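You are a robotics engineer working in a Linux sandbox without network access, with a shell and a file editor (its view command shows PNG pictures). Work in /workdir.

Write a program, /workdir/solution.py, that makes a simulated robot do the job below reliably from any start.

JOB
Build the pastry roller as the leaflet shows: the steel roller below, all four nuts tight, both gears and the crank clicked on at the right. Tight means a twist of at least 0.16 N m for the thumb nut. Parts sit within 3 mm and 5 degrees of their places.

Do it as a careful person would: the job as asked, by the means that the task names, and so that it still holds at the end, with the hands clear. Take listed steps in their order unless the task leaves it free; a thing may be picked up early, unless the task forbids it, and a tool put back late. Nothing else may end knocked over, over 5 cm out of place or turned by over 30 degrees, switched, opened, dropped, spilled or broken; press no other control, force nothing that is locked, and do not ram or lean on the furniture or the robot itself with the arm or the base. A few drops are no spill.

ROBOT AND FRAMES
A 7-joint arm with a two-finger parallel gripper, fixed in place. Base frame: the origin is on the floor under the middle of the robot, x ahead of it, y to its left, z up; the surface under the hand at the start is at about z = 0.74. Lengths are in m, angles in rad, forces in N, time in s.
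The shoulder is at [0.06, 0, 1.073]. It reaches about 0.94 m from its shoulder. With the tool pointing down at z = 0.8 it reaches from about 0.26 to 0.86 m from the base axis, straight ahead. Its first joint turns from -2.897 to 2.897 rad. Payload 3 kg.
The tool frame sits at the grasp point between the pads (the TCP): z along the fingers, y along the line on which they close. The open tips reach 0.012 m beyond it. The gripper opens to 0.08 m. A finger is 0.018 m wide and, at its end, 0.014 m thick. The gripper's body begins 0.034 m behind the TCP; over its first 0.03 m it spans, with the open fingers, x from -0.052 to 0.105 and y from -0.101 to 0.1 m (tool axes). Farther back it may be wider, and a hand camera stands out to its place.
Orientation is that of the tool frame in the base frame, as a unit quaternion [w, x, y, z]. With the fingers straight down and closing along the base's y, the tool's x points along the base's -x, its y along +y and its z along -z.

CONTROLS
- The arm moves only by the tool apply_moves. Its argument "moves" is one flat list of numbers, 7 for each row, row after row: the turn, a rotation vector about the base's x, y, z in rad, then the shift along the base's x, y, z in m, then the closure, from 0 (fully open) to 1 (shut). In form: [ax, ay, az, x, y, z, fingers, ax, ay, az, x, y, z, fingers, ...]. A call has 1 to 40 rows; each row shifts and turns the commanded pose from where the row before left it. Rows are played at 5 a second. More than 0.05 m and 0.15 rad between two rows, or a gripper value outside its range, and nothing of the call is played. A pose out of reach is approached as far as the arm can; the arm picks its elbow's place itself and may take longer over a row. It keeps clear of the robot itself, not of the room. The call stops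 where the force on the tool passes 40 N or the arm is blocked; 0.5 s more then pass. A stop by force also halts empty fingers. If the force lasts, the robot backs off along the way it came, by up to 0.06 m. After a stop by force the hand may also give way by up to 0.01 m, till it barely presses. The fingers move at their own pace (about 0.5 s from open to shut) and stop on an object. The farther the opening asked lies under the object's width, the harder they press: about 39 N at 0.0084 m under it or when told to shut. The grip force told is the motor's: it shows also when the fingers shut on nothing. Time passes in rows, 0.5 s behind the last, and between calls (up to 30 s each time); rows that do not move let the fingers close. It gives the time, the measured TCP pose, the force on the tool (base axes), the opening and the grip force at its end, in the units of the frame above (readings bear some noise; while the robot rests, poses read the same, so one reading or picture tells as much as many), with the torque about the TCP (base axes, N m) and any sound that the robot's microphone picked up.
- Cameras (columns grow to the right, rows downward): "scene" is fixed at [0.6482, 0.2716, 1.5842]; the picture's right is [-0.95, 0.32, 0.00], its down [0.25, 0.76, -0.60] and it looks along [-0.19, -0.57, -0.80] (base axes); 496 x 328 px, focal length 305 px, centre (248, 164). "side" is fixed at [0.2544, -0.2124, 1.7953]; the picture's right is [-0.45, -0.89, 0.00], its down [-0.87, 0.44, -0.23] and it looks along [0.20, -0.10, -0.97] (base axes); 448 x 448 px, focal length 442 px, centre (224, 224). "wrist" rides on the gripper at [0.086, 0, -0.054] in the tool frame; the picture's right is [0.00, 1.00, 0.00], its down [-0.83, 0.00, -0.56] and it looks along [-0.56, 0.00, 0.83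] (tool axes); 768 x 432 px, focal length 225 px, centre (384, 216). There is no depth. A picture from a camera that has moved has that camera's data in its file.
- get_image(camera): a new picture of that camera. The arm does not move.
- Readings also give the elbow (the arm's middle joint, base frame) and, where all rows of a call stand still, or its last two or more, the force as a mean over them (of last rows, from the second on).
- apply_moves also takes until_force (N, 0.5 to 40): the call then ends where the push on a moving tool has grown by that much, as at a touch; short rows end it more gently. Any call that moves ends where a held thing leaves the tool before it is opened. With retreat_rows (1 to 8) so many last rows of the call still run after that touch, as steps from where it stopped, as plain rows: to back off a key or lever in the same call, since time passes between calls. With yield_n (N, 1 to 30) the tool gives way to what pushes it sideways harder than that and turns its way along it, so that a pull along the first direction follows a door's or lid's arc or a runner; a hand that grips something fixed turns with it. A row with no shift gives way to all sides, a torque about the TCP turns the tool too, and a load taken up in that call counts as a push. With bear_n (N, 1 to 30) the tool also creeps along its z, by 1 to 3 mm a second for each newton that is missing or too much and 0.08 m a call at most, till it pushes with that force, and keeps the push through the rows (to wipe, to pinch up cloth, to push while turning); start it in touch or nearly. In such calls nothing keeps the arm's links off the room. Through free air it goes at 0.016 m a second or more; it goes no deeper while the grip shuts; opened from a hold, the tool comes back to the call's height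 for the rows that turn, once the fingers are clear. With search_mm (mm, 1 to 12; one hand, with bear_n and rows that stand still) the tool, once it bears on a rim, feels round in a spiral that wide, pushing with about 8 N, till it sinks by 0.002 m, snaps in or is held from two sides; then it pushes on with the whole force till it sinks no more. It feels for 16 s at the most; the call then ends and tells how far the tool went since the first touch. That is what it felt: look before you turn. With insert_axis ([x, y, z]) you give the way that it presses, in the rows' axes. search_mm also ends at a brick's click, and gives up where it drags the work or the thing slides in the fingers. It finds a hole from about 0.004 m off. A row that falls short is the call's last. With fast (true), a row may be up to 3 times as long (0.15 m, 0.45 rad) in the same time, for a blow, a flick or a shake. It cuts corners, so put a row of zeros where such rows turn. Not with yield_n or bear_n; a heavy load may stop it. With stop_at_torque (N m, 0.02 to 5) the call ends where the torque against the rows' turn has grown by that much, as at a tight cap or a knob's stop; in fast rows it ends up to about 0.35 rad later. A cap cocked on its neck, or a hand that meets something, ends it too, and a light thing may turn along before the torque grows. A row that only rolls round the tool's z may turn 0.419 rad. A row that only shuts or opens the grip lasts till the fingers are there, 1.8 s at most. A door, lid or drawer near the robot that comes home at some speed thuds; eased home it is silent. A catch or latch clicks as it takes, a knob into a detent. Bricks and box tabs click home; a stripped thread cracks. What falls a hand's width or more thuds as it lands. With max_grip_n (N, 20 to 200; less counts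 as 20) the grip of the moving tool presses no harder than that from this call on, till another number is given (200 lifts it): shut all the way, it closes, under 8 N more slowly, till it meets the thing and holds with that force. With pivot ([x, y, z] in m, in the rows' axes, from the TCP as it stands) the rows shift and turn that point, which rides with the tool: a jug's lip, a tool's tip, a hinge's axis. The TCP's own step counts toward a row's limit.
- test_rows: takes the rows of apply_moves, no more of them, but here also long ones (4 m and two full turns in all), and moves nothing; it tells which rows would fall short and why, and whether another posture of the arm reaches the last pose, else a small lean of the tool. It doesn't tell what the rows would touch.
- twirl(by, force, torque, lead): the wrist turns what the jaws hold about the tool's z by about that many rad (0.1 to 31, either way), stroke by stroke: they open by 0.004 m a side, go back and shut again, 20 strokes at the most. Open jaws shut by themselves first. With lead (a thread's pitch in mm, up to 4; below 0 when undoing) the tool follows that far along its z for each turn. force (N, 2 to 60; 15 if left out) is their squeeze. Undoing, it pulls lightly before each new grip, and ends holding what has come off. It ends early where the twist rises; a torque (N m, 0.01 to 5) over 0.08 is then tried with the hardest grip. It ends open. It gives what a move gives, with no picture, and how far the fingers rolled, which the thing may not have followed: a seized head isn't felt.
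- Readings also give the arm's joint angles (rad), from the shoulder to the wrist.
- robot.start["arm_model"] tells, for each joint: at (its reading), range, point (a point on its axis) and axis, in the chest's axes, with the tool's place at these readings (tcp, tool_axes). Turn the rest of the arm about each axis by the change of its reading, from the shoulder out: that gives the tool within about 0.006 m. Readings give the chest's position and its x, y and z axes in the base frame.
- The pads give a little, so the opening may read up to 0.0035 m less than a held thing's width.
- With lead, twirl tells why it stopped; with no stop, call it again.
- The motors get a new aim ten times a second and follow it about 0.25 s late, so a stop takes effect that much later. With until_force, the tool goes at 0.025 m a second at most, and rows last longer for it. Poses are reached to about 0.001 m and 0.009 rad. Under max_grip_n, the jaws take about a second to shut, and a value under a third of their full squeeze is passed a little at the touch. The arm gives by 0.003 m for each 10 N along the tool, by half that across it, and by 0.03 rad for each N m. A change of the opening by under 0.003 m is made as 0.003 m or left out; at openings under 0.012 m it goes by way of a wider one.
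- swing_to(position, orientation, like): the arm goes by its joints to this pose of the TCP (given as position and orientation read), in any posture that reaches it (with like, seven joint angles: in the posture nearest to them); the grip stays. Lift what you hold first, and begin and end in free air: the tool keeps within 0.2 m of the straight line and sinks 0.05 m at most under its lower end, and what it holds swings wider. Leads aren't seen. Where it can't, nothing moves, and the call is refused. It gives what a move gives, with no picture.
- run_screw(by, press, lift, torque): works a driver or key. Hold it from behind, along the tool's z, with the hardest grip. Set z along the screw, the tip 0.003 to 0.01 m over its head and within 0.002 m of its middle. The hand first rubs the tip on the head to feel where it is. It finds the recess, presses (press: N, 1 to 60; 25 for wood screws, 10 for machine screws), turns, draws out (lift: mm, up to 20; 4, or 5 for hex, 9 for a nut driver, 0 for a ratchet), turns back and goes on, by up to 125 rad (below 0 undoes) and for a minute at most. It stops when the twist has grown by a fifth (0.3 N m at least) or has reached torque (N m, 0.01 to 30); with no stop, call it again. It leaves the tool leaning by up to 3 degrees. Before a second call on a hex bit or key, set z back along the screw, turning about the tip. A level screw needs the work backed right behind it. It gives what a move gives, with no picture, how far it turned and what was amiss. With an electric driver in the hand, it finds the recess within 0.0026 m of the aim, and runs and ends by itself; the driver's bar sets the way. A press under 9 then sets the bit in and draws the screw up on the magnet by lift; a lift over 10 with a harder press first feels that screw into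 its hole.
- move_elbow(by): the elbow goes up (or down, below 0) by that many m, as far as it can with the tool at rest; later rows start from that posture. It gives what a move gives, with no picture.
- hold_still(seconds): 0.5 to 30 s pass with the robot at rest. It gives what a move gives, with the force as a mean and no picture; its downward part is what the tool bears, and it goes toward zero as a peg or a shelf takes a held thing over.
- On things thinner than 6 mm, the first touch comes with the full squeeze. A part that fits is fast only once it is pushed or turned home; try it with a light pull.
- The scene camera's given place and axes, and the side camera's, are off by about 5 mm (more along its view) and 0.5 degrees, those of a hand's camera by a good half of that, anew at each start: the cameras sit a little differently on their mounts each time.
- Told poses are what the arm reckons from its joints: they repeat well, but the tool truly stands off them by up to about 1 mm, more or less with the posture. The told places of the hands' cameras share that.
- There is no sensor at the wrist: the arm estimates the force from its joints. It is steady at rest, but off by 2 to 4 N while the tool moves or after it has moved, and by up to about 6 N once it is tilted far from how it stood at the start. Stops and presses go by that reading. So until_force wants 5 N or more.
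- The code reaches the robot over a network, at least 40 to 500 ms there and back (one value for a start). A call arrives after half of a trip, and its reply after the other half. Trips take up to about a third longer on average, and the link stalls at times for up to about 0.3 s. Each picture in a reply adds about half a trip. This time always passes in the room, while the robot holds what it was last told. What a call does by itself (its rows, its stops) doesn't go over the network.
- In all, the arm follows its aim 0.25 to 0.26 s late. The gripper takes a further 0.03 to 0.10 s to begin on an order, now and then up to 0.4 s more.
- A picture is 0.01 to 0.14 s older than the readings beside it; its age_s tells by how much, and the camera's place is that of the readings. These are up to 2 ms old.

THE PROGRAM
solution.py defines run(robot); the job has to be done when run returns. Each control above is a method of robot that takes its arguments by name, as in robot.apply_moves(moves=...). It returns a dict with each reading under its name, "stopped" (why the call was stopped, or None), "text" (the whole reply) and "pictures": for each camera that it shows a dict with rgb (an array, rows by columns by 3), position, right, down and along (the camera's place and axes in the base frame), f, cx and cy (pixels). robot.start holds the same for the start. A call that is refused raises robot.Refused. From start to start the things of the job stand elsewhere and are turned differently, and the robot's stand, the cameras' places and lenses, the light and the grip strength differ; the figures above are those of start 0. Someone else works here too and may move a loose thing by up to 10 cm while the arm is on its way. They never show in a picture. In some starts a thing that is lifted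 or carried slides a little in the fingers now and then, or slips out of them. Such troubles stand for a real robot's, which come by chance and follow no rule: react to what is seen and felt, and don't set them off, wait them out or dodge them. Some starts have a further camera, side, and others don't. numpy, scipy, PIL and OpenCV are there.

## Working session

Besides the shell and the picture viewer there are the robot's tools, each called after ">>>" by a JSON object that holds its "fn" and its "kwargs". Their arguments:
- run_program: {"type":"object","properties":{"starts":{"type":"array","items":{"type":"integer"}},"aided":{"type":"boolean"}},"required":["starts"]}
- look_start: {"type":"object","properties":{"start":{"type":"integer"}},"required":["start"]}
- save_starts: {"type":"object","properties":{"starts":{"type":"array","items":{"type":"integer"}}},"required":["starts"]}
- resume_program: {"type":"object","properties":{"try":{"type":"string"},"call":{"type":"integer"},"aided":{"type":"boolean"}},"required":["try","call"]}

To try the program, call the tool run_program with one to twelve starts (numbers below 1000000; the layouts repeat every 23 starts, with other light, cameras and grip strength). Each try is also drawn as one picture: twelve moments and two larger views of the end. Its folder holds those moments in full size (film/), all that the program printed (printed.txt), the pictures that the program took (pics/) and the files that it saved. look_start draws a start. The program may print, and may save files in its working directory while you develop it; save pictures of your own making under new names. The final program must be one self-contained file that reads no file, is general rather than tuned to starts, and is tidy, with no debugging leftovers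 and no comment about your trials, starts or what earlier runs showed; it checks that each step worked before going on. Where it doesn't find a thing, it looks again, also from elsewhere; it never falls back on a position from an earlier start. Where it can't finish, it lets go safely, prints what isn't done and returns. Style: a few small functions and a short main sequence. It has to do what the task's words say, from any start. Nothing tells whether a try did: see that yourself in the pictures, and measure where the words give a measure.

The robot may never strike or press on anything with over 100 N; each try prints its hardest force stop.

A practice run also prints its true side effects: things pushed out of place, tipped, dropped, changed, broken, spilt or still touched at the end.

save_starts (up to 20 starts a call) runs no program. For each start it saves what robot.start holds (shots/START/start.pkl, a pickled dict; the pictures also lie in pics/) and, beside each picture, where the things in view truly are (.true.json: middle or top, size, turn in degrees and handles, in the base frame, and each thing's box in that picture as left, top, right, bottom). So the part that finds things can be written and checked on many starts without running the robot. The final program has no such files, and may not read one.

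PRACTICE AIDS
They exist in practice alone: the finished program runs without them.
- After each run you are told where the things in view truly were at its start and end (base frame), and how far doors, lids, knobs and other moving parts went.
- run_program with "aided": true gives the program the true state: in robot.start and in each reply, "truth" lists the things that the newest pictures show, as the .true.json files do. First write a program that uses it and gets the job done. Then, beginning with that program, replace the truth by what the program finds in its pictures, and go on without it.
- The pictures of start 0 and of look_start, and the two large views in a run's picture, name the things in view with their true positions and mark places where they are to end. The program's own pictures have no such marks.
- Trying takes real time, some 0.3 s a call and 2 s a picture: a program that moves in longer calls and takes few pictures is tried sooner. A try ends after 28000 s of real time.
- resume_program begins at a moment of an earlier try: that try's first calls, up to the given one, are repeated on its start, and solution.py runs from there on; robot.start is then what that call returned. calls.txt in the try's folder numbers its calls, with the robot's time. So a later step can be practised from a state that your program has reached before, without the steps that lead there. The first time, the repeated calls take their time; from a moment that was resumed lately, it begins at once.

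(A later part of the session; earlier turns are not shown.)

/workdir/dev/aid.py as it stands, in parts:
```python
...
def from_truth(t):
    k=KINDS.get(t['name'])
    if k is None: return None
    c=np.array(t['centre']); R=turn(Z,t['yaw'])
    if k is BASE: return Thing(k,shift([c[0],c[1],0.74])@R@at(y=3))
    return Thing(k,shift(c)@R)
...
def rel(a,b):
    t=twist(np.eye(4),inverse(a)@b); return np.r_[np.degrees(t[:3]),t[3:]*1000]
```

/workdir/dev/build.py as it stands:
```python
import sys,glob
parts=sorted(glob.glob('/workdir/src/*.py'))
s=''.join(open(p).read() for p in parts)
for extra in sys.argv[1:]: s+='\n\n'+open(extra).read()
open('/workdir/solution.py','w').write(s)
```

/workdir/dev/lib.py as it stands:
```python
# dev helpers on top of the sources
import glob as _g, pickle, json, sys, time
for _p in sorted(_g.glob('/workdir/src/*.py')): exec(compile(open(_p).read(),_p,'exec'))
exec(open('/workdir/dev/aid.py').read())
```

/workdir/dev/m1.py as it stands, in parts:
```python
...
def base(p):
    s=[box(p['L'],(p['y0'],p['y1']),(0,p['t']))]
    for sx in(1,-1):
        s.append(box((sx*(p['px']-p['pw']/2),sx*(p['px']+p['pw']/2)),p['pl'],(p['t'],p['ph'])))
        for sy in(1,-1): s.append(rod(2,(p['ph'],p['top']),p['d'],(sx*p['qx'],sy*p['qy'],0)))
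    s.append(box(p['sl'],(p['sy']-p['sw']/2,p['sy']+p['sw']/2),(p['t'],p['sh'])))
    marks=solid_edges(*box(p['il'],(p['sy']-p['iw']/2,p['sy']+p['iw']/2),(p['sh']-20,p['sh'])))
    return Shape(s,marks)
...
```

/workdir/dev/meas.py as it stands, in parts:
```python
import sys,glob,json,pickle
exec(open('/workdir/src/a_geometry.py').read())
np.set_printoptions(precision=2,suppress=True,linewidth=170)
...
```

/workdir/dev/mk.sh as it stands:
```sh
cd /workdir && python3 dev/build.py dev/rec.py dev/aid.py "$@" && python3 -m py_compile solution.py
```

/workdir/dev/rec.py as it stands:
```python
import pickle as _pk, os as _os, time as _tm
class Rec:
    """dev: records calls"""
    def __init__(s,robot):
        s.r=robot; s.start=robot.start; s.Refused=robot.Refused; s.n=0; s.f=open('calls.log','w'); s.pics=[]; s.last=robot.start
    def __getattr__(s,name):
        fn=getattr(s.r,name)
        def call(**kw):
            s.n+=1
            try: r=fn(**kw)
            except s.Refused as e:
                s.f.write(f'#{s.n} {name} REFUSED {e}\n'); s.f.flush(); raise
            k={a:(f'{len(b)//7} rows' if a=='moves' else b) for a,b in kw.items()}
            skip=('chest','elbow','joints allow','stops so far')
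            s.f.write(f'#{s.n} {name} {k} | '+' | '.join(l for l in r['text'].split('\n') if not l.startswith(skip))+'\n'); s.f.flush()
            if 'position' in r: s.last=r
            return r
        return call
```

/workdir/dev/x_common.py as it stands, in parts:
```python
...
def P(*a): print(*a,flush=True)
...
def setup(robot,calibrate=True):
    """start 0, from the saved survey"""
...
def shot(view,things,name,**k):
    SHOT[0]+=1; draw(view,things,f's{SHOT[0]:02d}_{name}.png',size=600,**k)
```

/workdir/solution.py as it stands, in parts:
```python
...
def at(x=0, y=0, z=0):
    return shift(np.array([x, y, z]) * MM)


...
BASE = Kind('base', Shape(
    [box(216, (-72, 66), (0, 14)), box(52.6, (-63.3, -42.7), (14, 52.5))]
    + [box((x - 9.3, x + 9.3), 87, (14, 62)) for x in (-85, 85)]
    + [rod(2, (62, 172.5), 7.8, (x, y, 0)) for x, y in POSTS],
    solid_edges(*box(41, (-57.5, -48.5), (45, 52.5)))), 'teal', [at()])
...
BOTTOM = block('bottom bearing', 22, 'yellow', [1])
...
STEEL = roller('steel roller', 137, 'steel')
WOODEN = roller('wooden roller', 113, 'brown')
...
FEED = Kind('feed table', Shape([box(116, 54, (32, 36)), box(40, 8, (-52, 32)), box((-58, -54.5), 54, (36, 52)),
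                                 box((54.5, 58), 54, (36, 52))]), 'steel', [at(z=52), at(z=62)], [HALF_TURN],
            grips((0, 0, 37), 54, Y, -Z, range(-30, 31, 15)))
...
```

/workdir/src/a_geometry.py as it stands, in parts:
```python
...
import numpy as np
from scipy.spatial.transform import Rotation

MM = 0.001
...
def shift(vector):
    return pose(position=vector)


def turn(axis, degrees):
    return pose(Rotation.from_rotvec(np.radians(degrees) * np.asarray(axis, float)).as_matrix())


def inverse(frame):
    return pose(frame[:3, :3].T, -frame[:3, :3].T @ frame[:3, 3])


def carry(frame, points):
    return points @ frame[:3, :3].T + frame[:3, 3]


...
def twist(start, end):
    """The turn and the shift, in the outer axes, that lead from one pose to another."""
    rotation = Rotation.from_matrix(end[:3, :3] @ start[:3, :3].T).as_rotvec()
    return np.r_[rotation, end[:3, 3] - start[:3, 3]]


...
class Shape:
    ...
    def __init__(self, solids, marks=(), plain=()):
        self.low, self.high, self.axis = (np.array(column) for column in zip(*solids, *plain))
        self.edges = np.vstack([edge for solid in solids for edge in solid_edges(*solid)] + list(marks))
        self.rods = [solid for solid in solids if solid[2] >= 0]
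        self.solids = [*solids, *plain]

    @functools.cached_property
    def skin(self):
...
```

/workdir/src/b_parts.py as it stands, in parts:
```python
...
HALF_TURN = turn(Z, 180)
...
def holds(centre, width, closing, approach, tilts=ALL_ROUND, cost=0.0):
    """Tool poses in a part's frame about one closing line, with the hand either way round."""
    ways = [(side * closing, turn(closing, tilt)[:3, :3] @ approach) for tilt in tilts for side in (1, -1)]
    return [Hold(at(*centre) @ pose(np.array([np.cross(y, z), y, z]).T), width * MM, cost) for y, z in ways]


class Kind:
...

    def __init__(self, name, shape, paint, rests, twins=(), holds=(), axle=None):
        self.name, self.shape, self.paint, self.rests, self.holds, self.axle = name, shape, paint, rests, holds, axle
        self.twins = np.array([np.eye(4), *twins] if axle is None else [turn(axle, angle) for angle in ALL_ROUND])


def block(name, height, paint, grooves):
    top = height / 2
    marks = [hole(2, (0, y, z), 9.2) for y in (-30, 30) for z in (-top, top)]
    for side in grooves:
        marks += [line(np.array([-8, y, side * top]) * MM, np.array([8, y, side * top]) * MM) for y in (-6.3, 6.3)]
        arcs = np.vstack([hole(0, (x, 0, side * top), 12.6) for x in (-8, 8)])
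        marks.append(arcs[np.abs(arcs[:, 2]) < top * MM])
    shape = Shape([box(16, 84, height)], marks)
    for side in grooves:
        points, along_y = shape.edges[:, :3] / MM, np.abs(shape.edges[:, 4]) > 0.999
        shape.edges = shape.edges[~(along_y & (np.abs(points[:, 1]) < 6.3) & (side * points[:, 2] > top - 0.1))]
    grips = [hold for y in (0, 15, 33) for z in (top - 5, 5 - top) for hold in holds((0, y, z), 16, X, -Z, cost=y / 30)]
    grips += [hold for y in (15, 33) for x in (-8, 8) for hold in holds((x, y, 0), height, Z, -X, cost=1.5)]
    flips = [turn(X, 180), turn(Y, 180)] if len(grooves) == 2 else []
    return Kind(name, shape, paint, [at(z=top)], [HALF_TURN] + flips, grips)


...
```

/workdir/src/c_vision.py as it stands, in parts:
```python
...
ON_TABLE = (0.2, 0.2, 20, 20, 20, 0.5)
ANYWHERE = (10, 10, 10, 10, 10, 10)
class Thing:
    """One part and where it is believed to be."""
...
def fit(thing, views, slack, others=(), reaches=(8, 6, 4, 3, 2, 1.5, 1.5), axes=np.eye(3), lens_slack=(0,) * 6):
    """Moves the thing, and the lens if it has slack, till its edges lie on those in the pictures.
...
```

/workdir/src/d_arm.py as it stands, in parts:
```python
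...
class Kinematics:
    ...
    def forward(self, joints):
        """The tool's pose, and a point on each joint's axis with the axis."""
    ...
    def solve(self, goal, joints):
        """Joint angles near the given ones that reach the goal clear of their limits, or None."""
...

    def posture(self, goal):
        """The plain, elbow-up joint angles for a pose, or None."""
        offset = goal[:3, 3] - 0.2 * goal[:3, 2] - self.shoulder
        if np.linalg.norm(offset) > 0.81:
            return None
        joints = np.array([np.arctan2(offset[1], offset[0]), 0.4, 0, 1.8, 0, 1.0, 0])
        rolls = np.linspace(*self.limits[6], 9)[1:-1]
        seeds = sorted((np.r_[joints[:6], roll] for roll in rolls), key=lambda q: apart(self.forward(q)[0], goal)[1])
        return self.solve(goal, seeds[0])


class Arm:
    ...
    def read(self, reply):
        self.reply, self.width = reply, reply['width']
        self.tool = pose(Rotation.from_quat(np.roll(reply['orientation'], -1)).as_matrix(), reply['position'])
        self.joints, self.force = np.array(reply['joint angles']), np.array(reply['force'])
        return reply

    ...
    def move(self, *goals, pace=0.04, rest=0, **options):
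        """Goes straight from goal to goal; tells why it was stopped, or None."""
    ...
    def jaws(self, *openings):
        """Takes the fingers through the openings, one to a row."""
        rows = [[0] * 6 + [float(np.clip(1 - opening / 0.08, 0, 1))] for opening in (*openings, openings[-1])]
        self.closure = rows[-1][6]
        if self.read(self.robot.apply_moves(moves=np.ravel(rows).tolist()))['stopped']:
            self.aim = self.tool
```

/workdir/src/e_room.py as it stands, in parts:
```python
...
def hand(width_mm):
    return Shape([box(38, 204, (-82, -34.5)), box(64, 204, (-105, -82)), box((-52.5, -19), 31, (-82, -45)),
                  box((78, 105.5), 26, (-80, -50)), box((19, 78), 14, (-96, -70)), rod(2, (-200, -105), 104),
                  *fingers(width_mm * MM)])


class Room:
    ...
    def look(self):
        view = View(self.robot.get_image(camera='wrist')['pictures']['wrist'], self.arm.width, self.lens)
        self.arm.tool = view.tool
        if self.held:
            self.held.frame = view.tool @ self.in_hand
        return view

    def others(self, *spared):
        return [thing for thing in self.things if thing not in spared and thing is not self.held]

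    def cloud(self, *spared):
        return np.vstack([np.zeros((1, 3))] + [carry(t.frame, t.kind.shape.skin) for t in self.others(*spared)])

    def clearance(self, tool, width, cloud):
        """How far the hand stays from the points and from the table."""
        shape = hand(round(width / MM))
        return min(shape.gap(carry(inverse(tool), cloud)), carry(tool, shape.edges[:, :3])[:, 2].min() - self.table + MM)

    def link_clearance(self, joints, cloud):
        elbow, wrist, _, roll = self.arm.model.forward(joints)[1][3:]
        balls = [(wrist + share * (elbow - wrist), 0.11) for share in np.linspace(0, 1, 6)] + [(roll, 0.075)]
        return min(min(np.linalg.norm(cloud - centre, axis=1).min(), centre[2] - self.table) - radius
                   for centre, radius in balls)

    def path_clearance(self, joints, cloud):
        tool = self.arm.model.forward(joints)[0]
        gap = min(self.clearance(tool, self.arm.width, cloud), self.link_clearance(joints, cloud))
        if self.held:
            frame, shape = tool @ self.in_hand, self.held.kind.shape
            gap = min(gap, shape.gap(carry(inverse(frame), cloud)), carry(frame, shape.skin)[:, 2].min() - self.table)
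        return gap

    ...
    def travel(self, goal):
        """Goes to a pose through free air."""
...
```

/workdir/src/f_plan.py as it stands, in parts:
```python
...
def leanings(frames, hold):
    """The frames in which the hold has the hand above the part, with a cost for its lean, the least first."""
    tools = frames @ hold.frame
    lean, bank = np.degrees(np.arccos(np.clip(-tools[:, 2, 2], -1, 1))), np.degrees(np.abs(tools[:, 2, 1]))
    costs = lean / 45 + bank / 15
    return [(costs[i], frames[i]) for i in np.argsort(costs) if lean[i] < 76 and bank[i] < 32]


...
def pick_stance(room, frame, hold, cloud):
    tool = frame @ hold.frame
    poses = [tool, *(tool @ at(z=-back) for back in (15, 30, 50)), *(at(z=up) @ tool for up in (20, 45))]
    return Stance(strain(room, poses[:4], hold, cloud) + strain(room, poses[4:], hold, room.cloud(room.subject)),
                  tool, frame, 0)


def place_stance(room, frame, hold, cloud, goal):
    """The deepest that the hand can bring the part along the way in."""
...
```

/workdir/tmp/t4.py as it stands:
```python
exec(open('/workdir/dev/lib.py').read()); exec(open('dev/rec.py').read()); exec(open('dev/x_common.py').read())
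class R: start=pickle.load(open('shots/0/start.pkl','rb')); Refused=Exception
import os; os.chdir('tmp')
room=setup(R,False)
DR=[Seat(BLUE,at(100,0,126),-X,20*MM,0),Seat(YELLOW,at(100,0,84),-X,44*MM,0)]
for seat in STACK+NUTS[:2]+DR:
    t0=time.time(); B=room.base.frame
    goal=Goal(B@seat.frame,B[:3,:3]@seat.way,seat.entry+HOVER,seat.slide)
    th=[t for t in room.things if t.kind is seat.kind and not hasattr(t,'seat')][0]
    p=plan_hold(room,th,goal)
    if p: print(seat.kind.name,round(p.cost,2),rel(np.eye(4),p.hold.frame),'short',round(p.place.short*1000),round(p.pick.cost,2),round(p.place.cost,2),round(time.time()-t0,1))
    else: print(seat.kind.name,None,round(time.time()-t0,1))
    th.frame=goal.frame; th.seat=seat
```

```bash
cd /workdir && python3 - <<'E'
p='/workdir/src/e_room.py'; s=open(p).read()
a=s.index('    def link_clearance'); b=s.index('    def path_clearance')
s=s[:a]+'''    def link_clearance(self, joints, cloud):
        """How far the forearm and the wrist stay from the points and from the table."""
        _, points, axes = self.arm.model.forward(joints)
        forearm = np.linspace(points[5], points[3], 7)
        balls = np.vstack([forearm + 0.05 * axes[5], forearm - 0.05 * axes[5], points[6]])
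        return min(cdist(balls, cloud[::3]).min(), balls[:, 2].min() - self.table) - 0.07

'''+s[b:]
open(p,'w').write(s)
p='/workdir/src/a_geometry.py'; s=open(p).read()
s=s.replace("from scipy.spatial.transform","from scipy.spatial.distance import cdist\nfrom scipy.spatial.transform"); open(p,'w').write(s)
E
cat > tmp/t5.py <<'E'
exec(open('/workdir/tmp/t4.py').read().split('for seat in')[0])
B=room.base.frame
seat=STACK[0]; th=[t for t in room.things if t.kind is seat.kind][0]
goal=Goal(B@seat.frame,B[:3,:3]@seat.way,seat.entry+HOVER,seat.slide); print(goal)
hold=th.kind.holds[24]
for c,f in leanings(goal.frame@th.kind.twins,hold)[:2]:
    tool=f@hold.frame
    for back in np.linspace(0.0516,goal.lead,8):
        T=shift(back*Z)@tool; q=room.arm.model.posture(T); print(back,room.clearance(T,0.026,room.cloud(th)),q,q is not None and room.link_clearance(q,room.cloud(th)))
E
python3 tmp/t5.py; python3 tmp/t4.py
```

```text
Goal(frame=array([[-0.71,  0.71,  0.  ,  0.58],
       [-0.71, -0.71, -0.  , -0.35],
       [ 0.  , -0.  ,  1.  ,  0.81],
       [ 0.  ,  0.  ,  0.  ,  1.  ]]), way=array([-0.,  0., -1.]), lead=np.float64(0.139), slide=np.float64(0.08500000000000002))
0.0516 0.0030999307370436907 [-0.59  0.49  0.    1.93 -0.    0.72 -2.95] -0.005099195226128353
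0.06408571428571429 0.008811366227756382 [-0.59  0.47  0.    1.93 -0.    0.74 -2.95] 0.006273845705368514
0.07657142857142857 0.018979866929404208 [-0.59  0.45  0.    1.93 -0.    0.77 -2.95] 0.01794924076807282
0.08905714285714286 0.020787650455860403 [-0.59  0.43  0.    1.92 -0.    0.79 -2.95] 0.029820954343547895
0.10154285714285714 0.02076897849159626 [-0.59  0.41  0.    1.92 -0.    0.82 -2.95] 0.04182647983243354
0.11402857142857142 0.022589643982609178 [-0.59  0.39  0.    1.91 -0.    0.84 -2.95] 0.053926934561209894
0.12651428571428572 0.029805460076536096 [-0.59  0.37  0.    1.91 -0.    0.87 -2.95] 0.06609700106836819
0.139 0.03972688016867078 [-0.59  0.35  0.    1.9  -0.    0.9  -2.95] 0.07831954559607374
0.0516 0.0030999307370436907 [-0.57  0.49 -0.02  1.93  0.02  0.72  0.18] -0.005097411961425297
0.06408571428571429 0.008811366227756382 [-0.57  0.47 -0.02  1.93  0.01  0.74  0.18] 0.006276120061831092
0.07657142857142857 0.018979866929404208 [-0.57  0.45 -0.02  1.93  0.01  0.77  0.19] 0.01795190645003253
0.08905714285714286 0.020787650455860514 [-0.57  0.43 -0.02  1.92  0.01  0.79  0.19] 0.02982392496068105
0.10154285714285714 0.02076897849159626 [-0.57  0.41 -0.02  1.92  0.01  0.82  0.19] 0.041829678983350674
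0.11402857142857142 0.022589643982609178 [-0.57  0.39 -0.02  1.91  0.01  0.84  0.19] 0.053930294287181726
0.12651428571428572 0.029805460076536096 [-0.57  0.37 -0.02  1.91  0.01  0.87  0.19] 0.06610046127919852
0.139 0.03972688016867078 [-0.57  0.35 -0.02  1.9   0.01  0.9   0.19] 0.07832305392244784
bottom bearing 2.74 [-119.27 -119.27  -15.7     0.      0.      6.  ] short 70 0.51 2.23 4.0
bottom bearing None 1.5
steel roller 0.95 [180.   0.   0.   0.   0.   0.] short 0 0.92 0.03 0.4
feed table 0.66 [  0. 180.   0.   0.   0.  39.] short 13 0.14 0.52 0.2
double bearing 1.66 [ 11.77  11.77 -89.44   0.     0.   -15.8 ] short 28 0.47 1.19 3.6
double bearing None 3.6
wooden roller None 2.3
bearing cover 0.78 [127.28 127.28   0.     0.     0.     7.  ] short 16 0.18 0.61 0.9
bearing cover 0.8 [ 127.28 -127.28    0.      0.      0.      7.  ] short 16 0.2 0.6 0.8
cross bar 0.55 [180.   0.   0.   0.   0.   5.] short 4 0.32 0.23 0.2
cross bar 0.35 [  0. 180.   0.   0.   0.   5.] short 4 0.12 0.23 0.2
thumb nut 0.59 [180.    0.    0.    0.    0.    5.5] short 0 0.57 0.03 2.2
thumb nut 0.61 [  0.  180.    0.    0.    0.    5.5] short 0 0.59 0.03 2.2
blue gear 2.5 [  -0.  -135.    -0.     9.5    0.     3. ] short 0 1.23 1.27 0.2
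yellow gear 2.7 [  -0.  -130.    -0.     9.5    0.     3. ] short 0 1.34 1.36 0.3
```

```bash
cd /workdir && sed -i 's/, forearm - 0.05 \* axes\[5\], points\[6\]\])/, forearm - 0.05 * axes[5]])/; s/rod(2, (-200, -105), 104)/rod(2, (-280, -105), 104)/' src/e_room.py && python3 tmp/t4.py
```

```text
bottom bearing 1.62 [127.28 127.28   0.     0.     0.     6.  ] short 52 0.12 1.51 2.9
bottom bearing None 1.5
steel roller 0.95 [180.   0.   0.   0.   0.   0.] short 0 0.92 0.03 0.4
feed table 0.66 [  0. 180.   0.   0.   0.  39.] short 13 0.14 0.52 0.3
double bearing 1.42 [ 127.28 -127.28    0.      0.     15.     15.8 ] short 22 0.21 0.71 3.6
double bearing 2.0 [  0.   -0.   90.    0.   33.  -15.8] short 22 0.2 0.7 1.8
wooden roller None 2.3
bearing cover 0.78 [127.28 127.28   0.     0.     0.     7.  ] short 16 0.18 0.61 0.8
bearing cover 0.8 [ 127.28 -127.28    0.      0.      0.      7.  ] short 16 0.2 0.6 0.8
cross bar 0.55 [180.   0.   0.   0.   0.   5.] short 4 0.32 0.23 0.2
cross bar 0.35 [  0. 180.   0.   0.   0.   5.] short 4 0.12 0.23 0.2
thumb nut 0.59 [180.    0.    0.    0.    0.    5.5] short 0 0.57 0.03 2.1
thumb nut 0.61 [  0.  180.    0.    0.    0.    5.5] short 0 0.59 0.03 2.2
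blue gear 2.5 [  -0.  -135.    -0.     9.5    0.     3. ] short 0 1.23 1.27 0.2
yellow gear 2.5 [  -0.  -135.    -0.     9.5    0.     3. ] short 0 1.23 1.27 0.3
```

```bash
cd /workdir && cat > tmp/t5.py <<'E'
src=open('/workdir/tmp/t4.py').read()
exec(src.replace('STACK+NUTS[:2]+DR','STACK[:6]'))
for seat,th in ((STACK[6],[t for t in room.things if t.kind is WOODEN][0]),(STACK[1],Thing(BOTTOM,shift([0.826,-0.346,0.751])@turn(Z,141)))):
  goal=Goal(B@seat.frame,B[:3,:3]@seat.way,seat.entry+HOVER,seat.slide); room.subject=th
  for hold in th.kind.holds:
    if hold.cost>0: continue
    for c,f in leanings(th.frame@th.kind.twins,hold)[:1]:
      if c>0.8: continue
      tool=f@hold.frame
      print(rel(np.eye(4),hold.frame),[(round(room.clearance(T,hold.width+PLAY,room.cloud())*1000),room.arm.model.posture(T) is not None) for T in (tool,tool@at(z=-50),at(z=45)@tool)],pick_stance(room,f,hold,room.cloud()).cost,
        [round(place_stance(room,f,hold,room.cloud(th),goal).cost,2) for c,f in leanings(goal.frame@th.kind.twins,hold)[:2]])
E
python3 tmp/t5.py | cut -c1-220 | tail -n +7 | head -40
```

```text
[  0. 150.   0.   0.   0.   0.] [(-11, True), (-5, False), (-16, False)] inf [np.float64(inf), inf]
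[173.87   0.    46.59   0.     0.     0.  ] [(-11, True), (-5, True), (-16, True)] inf [np.float64(0.01), inf]
[  0. 165.   0.   0.   0.   0.] [(-11, True), (-10, False), (-2, False)] inf [np.float64(0.62), inf]
[178.46   0.    23.49   0.     0.     0.  ] [(-11, True), (-10, True), (-2, True)] inf [np.float64(0.01), inf]
[  0. 180.   0.   0.   0.   0.] [(-12, True), (10, True), (6, True)] inf [np.float64(0.32), inf]
[180.   0.   0.   0.   0.   0.] [(-12, True), (10, True), (6, True)] inf [np.float64(0.02), inf]
[  -0. -165.   -0.    0.    0.    0.] [(-13, True), (3, True), (0, True)] inf [np.float64(0.06), inf]
[178.46   0.   -23.49   0.     0.     0.  ] [(-13, True), (3, True), (0, True)] inf [np.float64(0.03), inf]
[  -0. -150.   -0.    0.    0.    0.] [(-13, True), (-6, True), (-5, True)] inf [np.float64(0.06), inf]
[173.87   0.   -46.59   0.     0.     0.  ] [(-13, True), (-6, True), (-5, True)] inf [np.float64(0.2), inf]
[110.4  110.4  -29.58   0.     0.     6.  ] [(-21, False), (-21, False), (-3, False)] inf [np.float64(2.15), np.float64(2.42)]
[ 110.4  -110.4    29.58    0.      0.      6.  ] [(-21, False), (-21, False), (-3, False)] inf [np.float64(2.58), np.float64(2.12)]
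[119.27 119.27 -15.7    0.     0.     6.  ] [(4, False), (-4, False), (-2, False)] inf [np.float64(1.89), np.float64(2.2)]
[ 119.27 -119.27   15.7     0.      0.      6.  ] [(4, False), (23, False), (34, False)] inf [np.float64(2.25), np.float64(1.89)]
[127.28 127.28   0.     0.     0.     6.  ] [(6, False), (5, False), (5, False)] inf [np.float64(1.82), np.float64(1.49)]
[ 127.28 -127.28    0.      0.      0.      6.  ] [(6, False), (40, False), (40, False)] inf [np.float64(1.49), np.float64(1.82)]
[-119.27 -119.27  -15.7     0.      0.      6.  ] [(4, False), (37, False), (24, False)] inf [np.float64(2.25), np.float64(1.89)]
[-119.27  119.27   15.7     0.      0.      6.  ] [(4, False), (40, False), (40, False)] inf [np.float64(1.89), np.float64(2.2)]
[-110.4  -110.4   -29.58    0.      0.      6.  ] [(3, False), (40, False), (40, False)] inf [np.float64(2.58), np.float64(2.12)]
[-110.4   110.4    29.58    0.      0.      6.  ] [(3, False), (40, False), (40, False)] inf [np.float64(2.15), np.float64(2.42)]
[110.4  110.4  -29.58   0.     0.    -6.  ] [(-26, False), (-26, False), (-7, False)] inf [inf, inf]
[ 110.4  -110.4    29.58    0.      0.     -6.  ] [(-26, False), (-26, False), (-7, False)] inf [inf, inf]
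[119.27 119.27 -15.7    0.     0.    -6.  ] [(-8, False), (-1, False), (2, False)] inf [np.float64(2.19), np.float64(2.5)]
[ 119.27 -119.27   15.7     0.      0.     -6.  ] [(-8, False), (20, False), (31, False)] inf [np.float64(2.55), np.float64(2.19)]
[127.28 127.28   0.     0.     0.    -6.  ] [(-6, False), (5, False), (4, False)] inf [np.float64(2.12), np.float64(1.79)]
[ 127.28 -127.28    0.      0.      0.     -6.  ] [(-6, False), (40, False), (39, False)] inf [np.float64(1.79), np.float64(2.12)]
[-119.27 -119.27  -15.7     0.      0.     -6.  ] [(-8, False), (35, False), (22, False)] inf [np.float64(2.55), np.float64(2.19)]
[-119.27  119.27   15.7     0.      0.     -6.  ] [(-8, False), (40, False), (37, False)] inf [np.float64(2.19), np.float64(2.5)]
[-110.4  -110.4   -29.58    0.      0.     -6.  ] [(-9, False), (35, False), (36, False)] inf [inf, inf]
[-110.4   110.4    29.58    0.      0.     -6.  ] [(-9, False), (35, False), (36, False)] inf [inf, inf]
```

```bash
cd /workdir && cat > tmp/t6.py <<'E'
exec(open('/workdir/dev/lib.py').read())
short={'bottom bearing':'bot','double bearing':'dbl','bearing cover':'cov','steel roller':'STL','wooden roller':'WOD','feed table':'FEED','cross bar':'bar','yellow gear':'yel','blue gear':'blu','thumb nut':'nut'}
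for s in range(23):
    T={}
    for f in _g.glob(f'shots/{s}/pics/*.true.json')+_g.glob(f'shots/{s+23}/pics/*.true.json'):
        for t in json.load(open(f))['things']: T[(t['name'],tuple(t['centre']))]=t
    B=[from_truth(t) for t in T.values() if t['name']=='roller base'][0].frame
    r=lambda c: np.hypot(c[0]-0.06,c[1])
    out=f"{s:2d} r{r(B[:3,3]):.2f} "
    for t in T.values():
        if t['name'] not in short: continue
        p=carry(inverse(B),np.array(t['centre']))*1000
        if t['name'] in('wooden roller','steel roller'): out+=f"{short[t['name']]}({p[0]:.0f},{p[1]:.0f},{(t['yaw']-np.degrees(np.arctan2(B[1,0],B[0,0]))+90)%180-90+90*0:.0f}) "
        elif r(t['centre'])>0.77:
            az=np.degrees(np.arctan2(t['centre'][1],t['centre'][0]-0.06))
            out+=f"{short[t['name']]}:r{r(t['centre']):.2f}/{(t['yaw']-az+90)%180-90:.0f} "
    print(out)
E
python3 tmp/t6.py
```

```text
 0 r0.61 bot:r0.84/-15 dbl:r0.80/69 STL(-2,-219,-89) WOD(-15,-147,-89) FEED:r0.78/28 
 1 r0.62 bot:r0.78/-14 cov:r0.80/12 STL(-31,-201,80) WOD(-30,-128,80) FEED:r0.88/-37 
 2 r0.46 STL(6,-189,-88) WOD(-9,-117,-88) 
 3 r0.61 STL(12,-191,-86) WOD(-5,-120,-86) FEED:r0.86/89 
 4 r0.63 cov:r0.82/-81 STL(233,-89,1) WOD(160,-102,1) 
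 5 r0.63 cov:r0.80/2 STL(-105,-246,-88) WOD(-119,-174,-88) FEED:r0.90/44 
 6 r0.60 STL(-81,-209,72) WOD(-70,-137,72) 
 7 r0.69 STL(-147,-187,64) WOD(-126,-117,64) FEED:r0.85/69 
 8 r0.66 STL(-23,-237,73) WOD(-14,-164,73) blu:r0.80/83 
 9 r0.52 dbl:r0.77/12 dbl:r0.79/64 STL(-49,199,89) WOD(-37,126,89) 
10 r0.71 dbl:r0.78/52 dbl:r0.80/88 cov:r0.84/-32 STL(-43,-205,83) WOD(-46,-132,83) yel:r0.77/43 blu:r0.81/46 
11 r0.60 STL(14,-212,87) WOD(7,-140,87) 
12 r0.50 STL(-50,191,88) WOD(-40,119,88) FEED:r0.80/21 
13 r0.52 STL(47,-194,-88) WOD(33,-123,-88) 
14 r0.57 STL(-14,-204,86) WOD(-22,-131,86) FEED:r0.81/24 
15 r0.73 bot:r0.80/5 STL(-37,-256,-90) WOD(-49,-184,-90) blu:r0.78/58 bot:r0.80/5 blu:r0.77/58 
16 r0.61 cov:r0.78/-88 cov:r0.85/58 STL(59,-199,-87) WOD(43,-128,-87) 
17 r0.61 dbl:r0.84/-37 STL(-55,-215,77) WOD(-50,-142,77) 
18 r0.59 STL(-44,225,87) WOD(-35,153,88) FEED:r0.85/-57 
19 r0.54 dbl:r0.84/14 STL(42,-195,-83) WOD(21,-124,-83) FEED:r0.83/44 
20 r0.55 STL(-25,-224,87) WOD(-32,-151,87) 
21 r0.65 dbl:r0.80/66 STL(-76,-263,-80) WOD(-100,-194,-80) FEED:r0.88/62 
22 r0.58 STL(-4,-190,86) WOD(-11,-117,86) 
```

```bash
cd /workdir
cat > src/f_plan.py <<'E'


# ---------------------------------------------------------------- choosing a hold

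PLAY, MARGIN, HOVER = 10 * MM, 2 * MM, 28 * MM
Goal = collections.namedtuple('Goal', 'frame way lead slide')
Stance = collections.namedtuple('Stance', 'cost tool opening short', defaults=(None, None, 0))
Plan = collections.namedtuple('Plan', 'cost hold pick place', defaults=(None,) * 3)

# The hand may meet a light part askew, since the pads square it up as they shut: turn, cost, wider opening.
SQUARE = [(np.eye(4), 0, 0)]
SKEWS = SQUARE + [(turn(X, bank) @ turn(Z, yaw), 1 + abs(bank) / 20 + abs(yaw) / 20, (abs(bank) + abs(yaw)) * 0.5 * MM)
                  for bank in (0, -10, 10, -18, 18) for yaw in (0, -20, 20, -35, 35) if bank or yaw]


def stances(room, frames, hold, skews=SQUARE):
    """The ways to put the hand on a part from above and within reach, the most upright first."""
    turns, costs, wider = (np.array(column) for column in zip(*skews))
    tools = (frames @ hold.frame)[:, None] @ turns
    lean, bank = np.degrees(np.arccos(np.clip(-tools[..., 2, 2], -1, 1))), np.degrees(np.abs(tools[..., 2, 1]))
    lowest = (tools[..., 2, :3] @ hand(26).corners.T).min(-1) + tools[..., 2, 3]
    fine = (lean < 76) & (lowest > room.table) & room.arm.model.within_reach(tools)
    costs = costs + lean / 45 + bank / 15
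    found = [Stance(costs[i, j], tools[i, j], min(hold.width + PLAY + wider[j], 0.08)) for i, j in np.argwhere(fine)]
    return sorted(found, key=lambda stance: stance.cost)


def strain(room, poses, opening, cloud):
    """How hard it is to take the open hand through the poses, or infinity."""
    gap = 1.0
    for tool in poses:
        gap = min(gap, room.clearance(tool, opening, cloud))
        if gap < MARGIN:
            return np.inf
    model = room.arm.model
    joints = model.posture(poses[0])
    if joints is None or model.solve(poses[-1], joints) is None or room.link_clearance(joints, cloud) < MARGIN:
        return np.inf
    spare = np.minimum(joints - model.limits[:, 0], model.limits[:, 1] - joints)
    cramp = np.maximum(np.array([0.3, 0.3, 0.3, 0.9, 0.3, 0.3, 0.6]) - spare, 0).sum()
    return 0.5 * max(0, 1 - gap / (8 * MM)) + 2 * cramp + 0.03 * abs(joints[6] - model.limits[6].mean())


def judge_pick(room, stance, everything, rest):
    lifts = [at(z=up) @ stance.tool for up in (20, 45)]
    cost = strain(room, [stance.tool @ at(z=-back) for back in (0, 15, 30, 50)], stance.opening, everything)
    if cost < np.inf and min(room.clearance(tool, stance.opening, rest) for tool in lifts) < MARGIN:
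        cost = np.inf
    return stance._replace(cost=stance.cost + cost)


def judge_place(room, stance, goal, rest):
    """Finds how far along the way in the hand can bring the part."""
    for short in np.linspace(0, goal.slide, int(goal.slide / (3 * MM)) + 1):
        if room.clearance(shift(-short * goal.way) @ stance.tool, stance.opening, rest) >= MARGIN:
            poses = [shift(-back * goal.way) @ stance.tool for back in np.linspace(short, goal.lead, 8)]
            cost = strain(room, poses, stance.opening, rest) + short / 0.06
            return stance._replace(cost=stance.cost + cost, short=short)
    return Stance(np.inf)


def best_stance(options, judge, limit=np.inf):
    best = Stance(np.inf)
    for stance in options:
        if stance.cost < min(best.cost, limit):
            best = min(best, judge(stance), key=lambda found: found.cost)
    return best


def plan_hold(room, thing, goal):
    """The best hold that serves both where the thing lies and at the goal, or None."""
    kind, everything, rest = thing.kind, room.cloud(), room.cloud(thing)
    options = []
    for hold in kind.holds:
        places = stances(room, goal.frame @ kind.twins, hold)
        picks = places and stances(room, thing.frame @ kind.twins, hold, SKEWS if kind.light else SQUARE)
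        if picks:
            options.append((hold.cost + picks[0].cost + places[0].cost, hold, picks, places))
    best = Plan(np.inf)
    for bound, hold, picks, places in sorted(options, key=lambda option: option[0]):
        if bound < best.cost - 0.3:
            place = best_stance(places, lambda stance: judge_place(room, stance, goal, rest))
            limit = best.cost - hold.cost - place.cost if place.cost < np.inf else 0
            pick = best_stance(picks, lambda stance: judge_pick(room, stance, everything, rest), limit)
            best = min(best, Plan(hold.cost + pick.cost + place.cost, hold, pick, place), key=lambda plan: plan.cost)
    return best if best.hold else None
E
python3 - <<'E'
p='/workdir/src/a_geometry.py'; s=open(p).read()
s=s.replace('''        self.solids = [*solids, *plain]
''','''        self.solids = [*solids, *plain]
        self.corners = np.vstack([np.where(bits, self.high, self.low) for bits in itertools.product((0, 1), repeat=3)])
''')
open(p,'w').write(s)
p='/workdir/src/b_parts.py'; s=open(p).read()
s=s.replace("holds=(), axle=None):","holds=(), axle=None, light=False):").replace('''        self.twins = np.array([np.eye(4), *twins] if''','''        self.light = light
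        self.twins = np.array([np.eye(4), *twins] if''').replace("[HALF_TURN] + flips, grips)","[HALF_TURN] + flips, grips, light=True)")
open(p,'w').write(s)
p='/workdir/src/d_arm.py'; s=open(p).read()
s=s.replace('''    def posture(self, goal):
        """The plain, elbow-up joint angles for a pose, or None."""
        offset = goal[:3, 3] - 0.2 * goal[:3, 2] - self.shoulder
        if np.linalg.norm(offset) > 0.81:
            return None
''','''    def within_reach(self, goals):
        """A quick test of poses by the distance of the wrist from the shoulder."""
        offset = goals[..., :3, 3] - 0.207 * goals[..., :3, 2] - self.shoulder
        along = (offset * goals[..., :3, 2]).sum(-1)
        return np.hypot(np.sqrt(np.abs((offset ** 2).sum(-1) - along ** 2)) - 0.088, along) < 0.717

    def posture(self, goal):
        """The plain, elbow-up joint angles for a pose, or None."""
        offset = goal[:3, 3] - 0.2 * goal[:3, 2] - self.shoulder
        if not self.within_reach(goal):
            return None
''')
open(p,'w').write(s)
E
python3 tmp/t4.py
```

```text
bottom bearing 1.39 [127.28 127.28   0.     0.     0.     6.  ] short 52 0.19 1.2 0.9
bottom bearing None 2.9
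steel roller 1.34 [180.   0.   0.   0.   0.   0.] short 0 1.31 0.03 0.5
feed table 0.83 [180.   0.   0.   0.   0.  39.] short 13 0.21 0.62 0.2
double bearing 1.44 [ 127.28 -127.28    0.      0.     15.     15.8 ] short 22 0.33 0.62 2.3
double bearing 1.93 [  0.   -0.   90.    0.   33.  -15.8] short 22 0.22 0.61 3.0
wooden roller None 2.2
bearing cover 0.81 [127.28 127.28   0.     0.     0.     7.  ] short 16 0.22 0.59 0.3
bearing cover 0.82 [ 127.28 -127.28    0.      0.      0.      7.  ] short 16 0.23 0.59 0.3
cross bar 1.0 [  0. 180.   0.   0.   0.   5.] short 4 0.73 0.27 0.4
cross bar 0.71 [  0. 180.   0.   0.   0.   5.] short 4 0.44 0.27 0.2
thumb nut 1.02 [180.    0.    0.    0.    0.    5.5] short 0 1.0 0.03 2.0
thumb nut 1.06 [180.    0.    0.    0.    0.    5.5] short 0 1.03 0.03 1.9
blue gear 2.7 [  -0.  -135.    -0.     9.5    0.     3. ] short 0 1.29 1.41 0.1
yellow gear 2.71 [  -0.  -135.    -0.     9.5    0.     3. ] short 0 1.29 1.42 0.1
```

```bash
cd /workdir && python3 - <<'E'
p='/workdir/src/f_plan.py'; s=open(p).read()
a=s.index('SKEWS = '); b=s.index('def stances')
s=s[:a]+'''SKEWS = SQUARE + [(at(z=-0.3 * abs(bank)) @ turn(X, bank) @ turn(Z, yaw), 1 + (abs(bank) + abs(yaw)) / 20,
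                   (0.1 * abs(bank) + 0.4 * abs(yaw)) * MM)
                  for bank in (0, -10, 10, -18, 18) for yaw in (0, -20, 20, -35, 35) if bank or yaw]


'''+s[b:]
open(p,'w').write(s)
E
python3 tmp/t4.py | head -3
cat > tmp/t5.py <<'E'
src=open('/workdir/tmp/t4.py').read()
exec(src.replace('STACK+NUTS[:2]+DR','STACK[:1]'))
th=[t for t in room.things if t.kind is BOTTOM and not hasattr(t,'seat')][0]
n=0
for hold in th.kind.holds:
    for st in stances(room,th.frame@th.kind.twins,hold,SKEWS):
        if st.cost+hold.cost>4.2: continue
        n+=1
        g={t.kind.name:round(1000*min(hand(round(st.opening*1000)).gap(carry(inverse(st.tool@at(z=-b)),carry(t.frame,t.kind.shape.skin))) for b in (0,25,50))) for t in room.things}
        if n<25: print(round(st.cost,1),rel(th.frame,st.tool)[3:],st.tool[:3,2],{k:v for k,v in g.items() if v<3},round(1000*room.clearance(st.tool,st.opening,room.cloud())),room.arm.model.posture(st.tool),room.arm.model.posture(st.tool@at(z=-50)) is not None)
print(n)
E
python3 tmp/t5.py | cut -c1-220
```

```text
bottom bearing 1.39 [127.28 127.28   0.     0.     0.     6.  ] short 52 0.19 1.2 0.8
bottom bearing 6.37 [ 127.28 -127.28    0.      0.      0.      6.  ] short 52 5.18 1.19 3.6
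steel roller 1.34 [180.   0.   0.   0.   0.   0.] short 0 1.31 0.03 0.4
bottom bearing 1.39 [127.28 127.28   0.     0.     0.     6.  ] short 52 0.19 1.2 0.8
3.8 [0.   3.82 9.82] [ 0.66  0.33 -0.67] {'leaflet': -23, 'bottom bearing': 2, 'double bearing': -14} -23 [-0.57  1.32  0.13  0.88  0.97  0.71  1.11] True
4.1 [0.   3.82 9.82] [ 0.66  0.33 -0.67] {'leaflet': -23, 'bottom bearing': 1, 'double bearing': -13} -23 [-0.57  1.32  0.12  0.88  0.98  0.71  1.45] True
3.7 [ 0.    2.7  10.68] [ 0.54  0.18 -0.82] {'leaflet': -9, 'bottom bearing': 2} 2 [-0.56  1.29  0.17  0.94  0.55  0.58 -1.77] True
4.0 [ 0.    2.7  10.68] [ 0.54  0.18 -0.82] {'leaflet': -12, 'bottom bearing': 2, 'feed table': -5} -6 [-0.56  1.29  0.16  0.94  0.55  0.58 -1.42] True
3.7 [ 0.    2.7  10.68] [ 0.54  0.18 -0.82] {'leaflet': 0, 'bottom bearing': 2, 'double bearing': -8} -8 [-0.53  1.29  0.12  0.93  0.6   0.59  1.35] True
4.0 [ 0.    2.7  10.68] [ 0.54  0.18 -0.82] {'leaflet': -10, 'bottom bearing': 2, 'double bearing': -9, 'feed table': -5} -9 [-0.52  1.29  0.09  0.93  0.64  0.6   1.69] True
3.6 [ 0.    1.4  11.22] [ 0.4  -0.   -0.92] {'leaflet': -9, 'bottom bearing': 2, 'feed table': 1} 0 [-0.48  1.28  0.06  0.92  0.22  0.58 -1.49] True
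4.2 [ 0.    1.4  11.22] [ 0.4  -0.   -0.92] {'leaflet': -9, 'bottom bearing': 2, 'feed table': -13} -11 [-0.5   1.28  0.11  0.92  0.15  0.58 -1.11] True
3.6 [ 0.    1.4  11.22] [ 0.4  -0.   -0.92] {'bottom bearing': 2, 'feed table': 1} 1 [-0.46  1.28  0.03  0.92  0.27  0.59  1.64] True
4.2 [ 0.    1.4  11.22] [ 0.4  -0.   -0.92] {'bottom bearing': 2, 'feed table': -13} -11 [-0.43  1.28 -0.02  0.91  0.34  0.6   1.96] True
3.5 [ 0.   0.  11.4] [ 0.24 -0.19 -0.95] {'leaflet': 2, 'bottom bearing': 2, 'feed table': -11} -11 [-0.39  1.33 -0.05  0.81 -0.05  0.7  -1.25] True
3.5 [ 0.   0.  11.4] [ 0.24 -0.19 -0.95] {'bottom bearing': 2, 'feed table': -11} -11 [-0.38  1.33 -0.07  0.81 -0.03  0.7   1.88] True
3.5 [ 0.   0.  11.4] [ 0.24 -0.19 -0.95] {'bottom bearing': 2, 'feed table': -11} -11 [-0.38  1.33 -0.07  0.81 -0.03  0.7   1.88] True
3.5 [ 0.   0.  11.4] [ 0.24 -0.19 -0.95] {'leaflet': 2, 'bottom bearing': 2, 'feed table': -11} -11 [-0.39  1.33 -0.05  0.81 -0.05  0.7  -1.25] True
3.6 [ 0.    1.4  11.22] [ 0.4  -0.   -0.92] {'bottom bearing': 2, 'feed table': 1} 1 [-0.46  1.28  0.03  0.92  0.27  0.59  1.64] True
4.2 [ 0.    1.4  11.22] [ 0.4  -0.   -0.92] {'bottom bearing': 2, 'feed table': -13} -11 [-0.43  1.28 -0.02  0.91  0.34  0.6   1.96] True
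3.6 [ 0.    1.4  11.22] [ 0.4  -0.   -0.92] {'leaflet': -9, 'bottom bearing': 2, 'feed table': 1} 0 [-0.48  1.28  0.06  0.92  0.22  0.58 -1.49] True
4.2 [ 0.    1.4  11.22] [ 0.4  -0.   -0.92] {'leaflet': -9, 'bottom bearing': 2, 'feed table': -13} -11 [-0.5   1.28  0.11  0.92  0.15  0.58 -1.11] True
3.7 [ 0.    2.7  10.68] [ 0.54  0.18 -0.82] {'leaflet': 0, 'bottom bearing': 2, 'double bearing': -8} -8 [-0.53  1.29  0.12  0.93  0.6   0.59  1.35] True
4.0 [ 0.    2.7  10.68] [ 0.54  0.18 -0.82] {'leaflet': -10, 'bottom bearing': 2, 'double bearing': -9, 'feed table': -5} -9 [-0.52  1.29  0.09  0.93  0.64  0.6   1.69] True
3.7 [ 0.    2.7  10.68] [ 0.54  0.18 -0.82] {'leaflet': -9, 'bottom bearing': 2} 2 [-0.56  1.29  0.17  0.94  0.55  0.58 -1.77] True
4.0 [ 0.    2.7  10.68] [ 0.54  0.18 -0.82] {'leaflet': -12, 'bottom bearing': 2, 'feed table': -5} -6 [-0.56  1.29  0.16  0.94  0.55  0.58 -1.42] True
3.8 [0.   3.82 9.82] [ 0.66  0.33 -0.67] {'leaflet': -23, 'bottom bearing': 2, 'double bearing': -14} -23 [-0.57  1.32  0.13  0.88  0.97  0.71  1.11] True
4.1 [0.   3.82 9.82] [ 0.66  0.33 -0.67] {'leaflet': -23, 'bottom bearing': 1, 'double bearing': -13} -23 [-0.57  1.32  0.12  0.88  0.98  0.71  1.45] True
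45
```

```bash
cd /workdir && cat > dev/x3.py <<'E'
def closure(o): return float(np.clip(1-o/0.08,0,1))
def steer(room,goal,tag='',**k):
    """move so that the true tool gets to goal, using last bias"""
    arm=room.arm
    bias=arm.aim[:3,3]-arm.tool[:3,3]
    s=arm.move(shift(bias if np.linalg.norm(bias)<0.003 else 0*bias)@goal,**k)
    return s
def pick(room,th,plan):
    arm=room.arm; arm.closure=closure(plan.pick.opening)
    room.travel(plan.pick.tool@at(z=-50))
    v=room.look(); f0=th.frame; sh=fit(th,[v],ON_TABLE,room.others(th)); P(' relook',round(sh,2),rel(f0,th.frame))
    tool=th.frame@inverse(f0)@plan.pick.tool
    s=steer(room,tool,pace=0.01,until_force=10); v=room.look(); P(' at',s,rel(tool,v.tool))
    shot(v,[th],'pre')
    w=plan.hold.width
    arm.jaws(*np.arange(plan.pick.opening-0.003,w-0.003,-0.003),0,0); P(' width',arm.width,arm.reply['finger_force'],arm.force,arm.reply['stopped'])
    room.held,room.in_hand=th,inverse(plan.hold.frame)
    s=arm.move(shift(0.045*Z)@arm.aim,pace=0.015); P(' lift',s,arm.force)
    sight(room,'lifted',False)
def sight(room,name,base=True):
    v=room.look(); th=room.held; f0=th.frame
    sh=fit(th,[v],(2,5,2,5,1,4),axes=v.tool[:3,:3],reaches=(12,8,6,4,3,2,1.5,1.5)); d=twist(inverse(v.tool)@f0,inverse(v.tool)@th.frame); room.in_hand=inverse(v.tool)@th.frame
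    b=Thing(BASE,room.base.frame); sb=0
    if base: sb=fit(b,[v],(0.1,0.1,5,5,5,1.5),[th]+room.others(room.base))
    P(' ',name,'held',round(sh,2),np.r_[np.degrees(d[:3]),d[3:]*1000].round(1),'base',round(sb,2),rel(room.base.frame,b.frame).round(1),'bias',((room.arm.aim-v.tool)[:3,3]*1000).round(1))
    if name in('hover','in','lifted'): shot(v,[th,b],name,zoom=[0] if name=='lifted' else None)
    return b.frame
def goal_of(room,seat):
    B=room.base.frame; return Goal(B@seat.frame,B[:3,:3]@seat.way,seat.entry+HOVER,seat.slide)
def insert(room,seat,plan,force=10):
    arm=room.arm; th=room.held
    target=inverse(room.base.frame)@plan.place.tool@inverse(plan.hold.frame)
    tool_at=lambda B,back: B@shift(-back*seat.way)@target@inverse(room.in_hand)
    room.travel(tool_at(room.base.frame,seat.entry+HOVER))
    B=sight(room,'hover')
    for back in (14,4):
        steer(room,tool_at(B,seat.entry+back*MM),pace=0.01); sight(room,f'b{back}',False)
        P('   err',rel(B@shift(-(seat.entry+back*MM)*seat.way)@target,th.frame).round(1))
    s=steer(room,tool_at(B,plan.place.short-(0.003 if plan.place.short==0 else 0)),pace=0.005,until_force=force); sight(room,'in')
    P('  in',bool(s),arm.force,rel(B@target,th.frame).round(1),'short',plan.place.short)
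    return B,target
def release(room,seat,plan,B,target):
    arm=room.arm; th=room.held
    arm.jaws(plan.hold.width+0.002,plan.place.opening); P('  rel',[l for l in arm.reply['text'].split('\n') if 'ound' in l or 'heard' in l])
    room.held=None; th.frame=room.base.frame@target; th.seat=seat
    arm.move(shift(-(seat.entry+HOVER-plan.place.short)*(B[:3,:3]@seat.way))@arm.aim,pace=0.02)
    v=room.look(); t2=Thing(th.kind,th.frame); P('  after',round(fit(t2,[v],ANYWHERE,room.others(th)),2),rel(th.frame,t2.frame).round(1)); shot(v,[t2],'after')
def loose(room,kind): return [t for t in room.things if t.kind is kind and not hasattr(t,'seat')]
def do(room,seat):
    goal=goal_of(room,seat)
    c=[(plan_hold(room,t,goal),t) for t in loose(room,seat.kind)]
    plan,th=min([x for x in c if x[0]],key=lambda x:x[0].cost)
    P(seat.kind.name,'call',room.robot.n,round(plan.cost,1),rel(np.eye(4),plan.hold.frame))
    pick(room,th,plan)
    B,target=insert(room,seat,plan)
    release(room,seat,plan,B,target)
def park(room,th,frame):
    plan=plan_hold(room,th,Goal(frame,-Z,0.04,0)); pick(room,th,plan)
    T=plan.place.tool@inverse(plan.hold.frame)@inverse(room.in_hand)
    room.travel(shift(0.04*Z)@T); s=room.arm.move(shift(-0.002*Z)@T,pace=0.005,until_force=8); P('park',bool(s),room.arm.force)
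    room.arm.jaws(plan.hold.width+0.002,plan.place.opening); room.held=None; th.frame=frame; room.arm.move(shift(0.05*Z)@room.arm.aim)
def run(robot):
    room=setup(robot); slot=loose(room,STEEL)[0].frame
    for seat in STACK:
        if seat.kind is FEED: park(room,loose(room,WOODEN)[0],slot)
        do(room,seat)
    P('END',room.robot.n)
E
sh dev/mk.sh dev/x_common.py dev/x3.py
```

```text
(no output)
```

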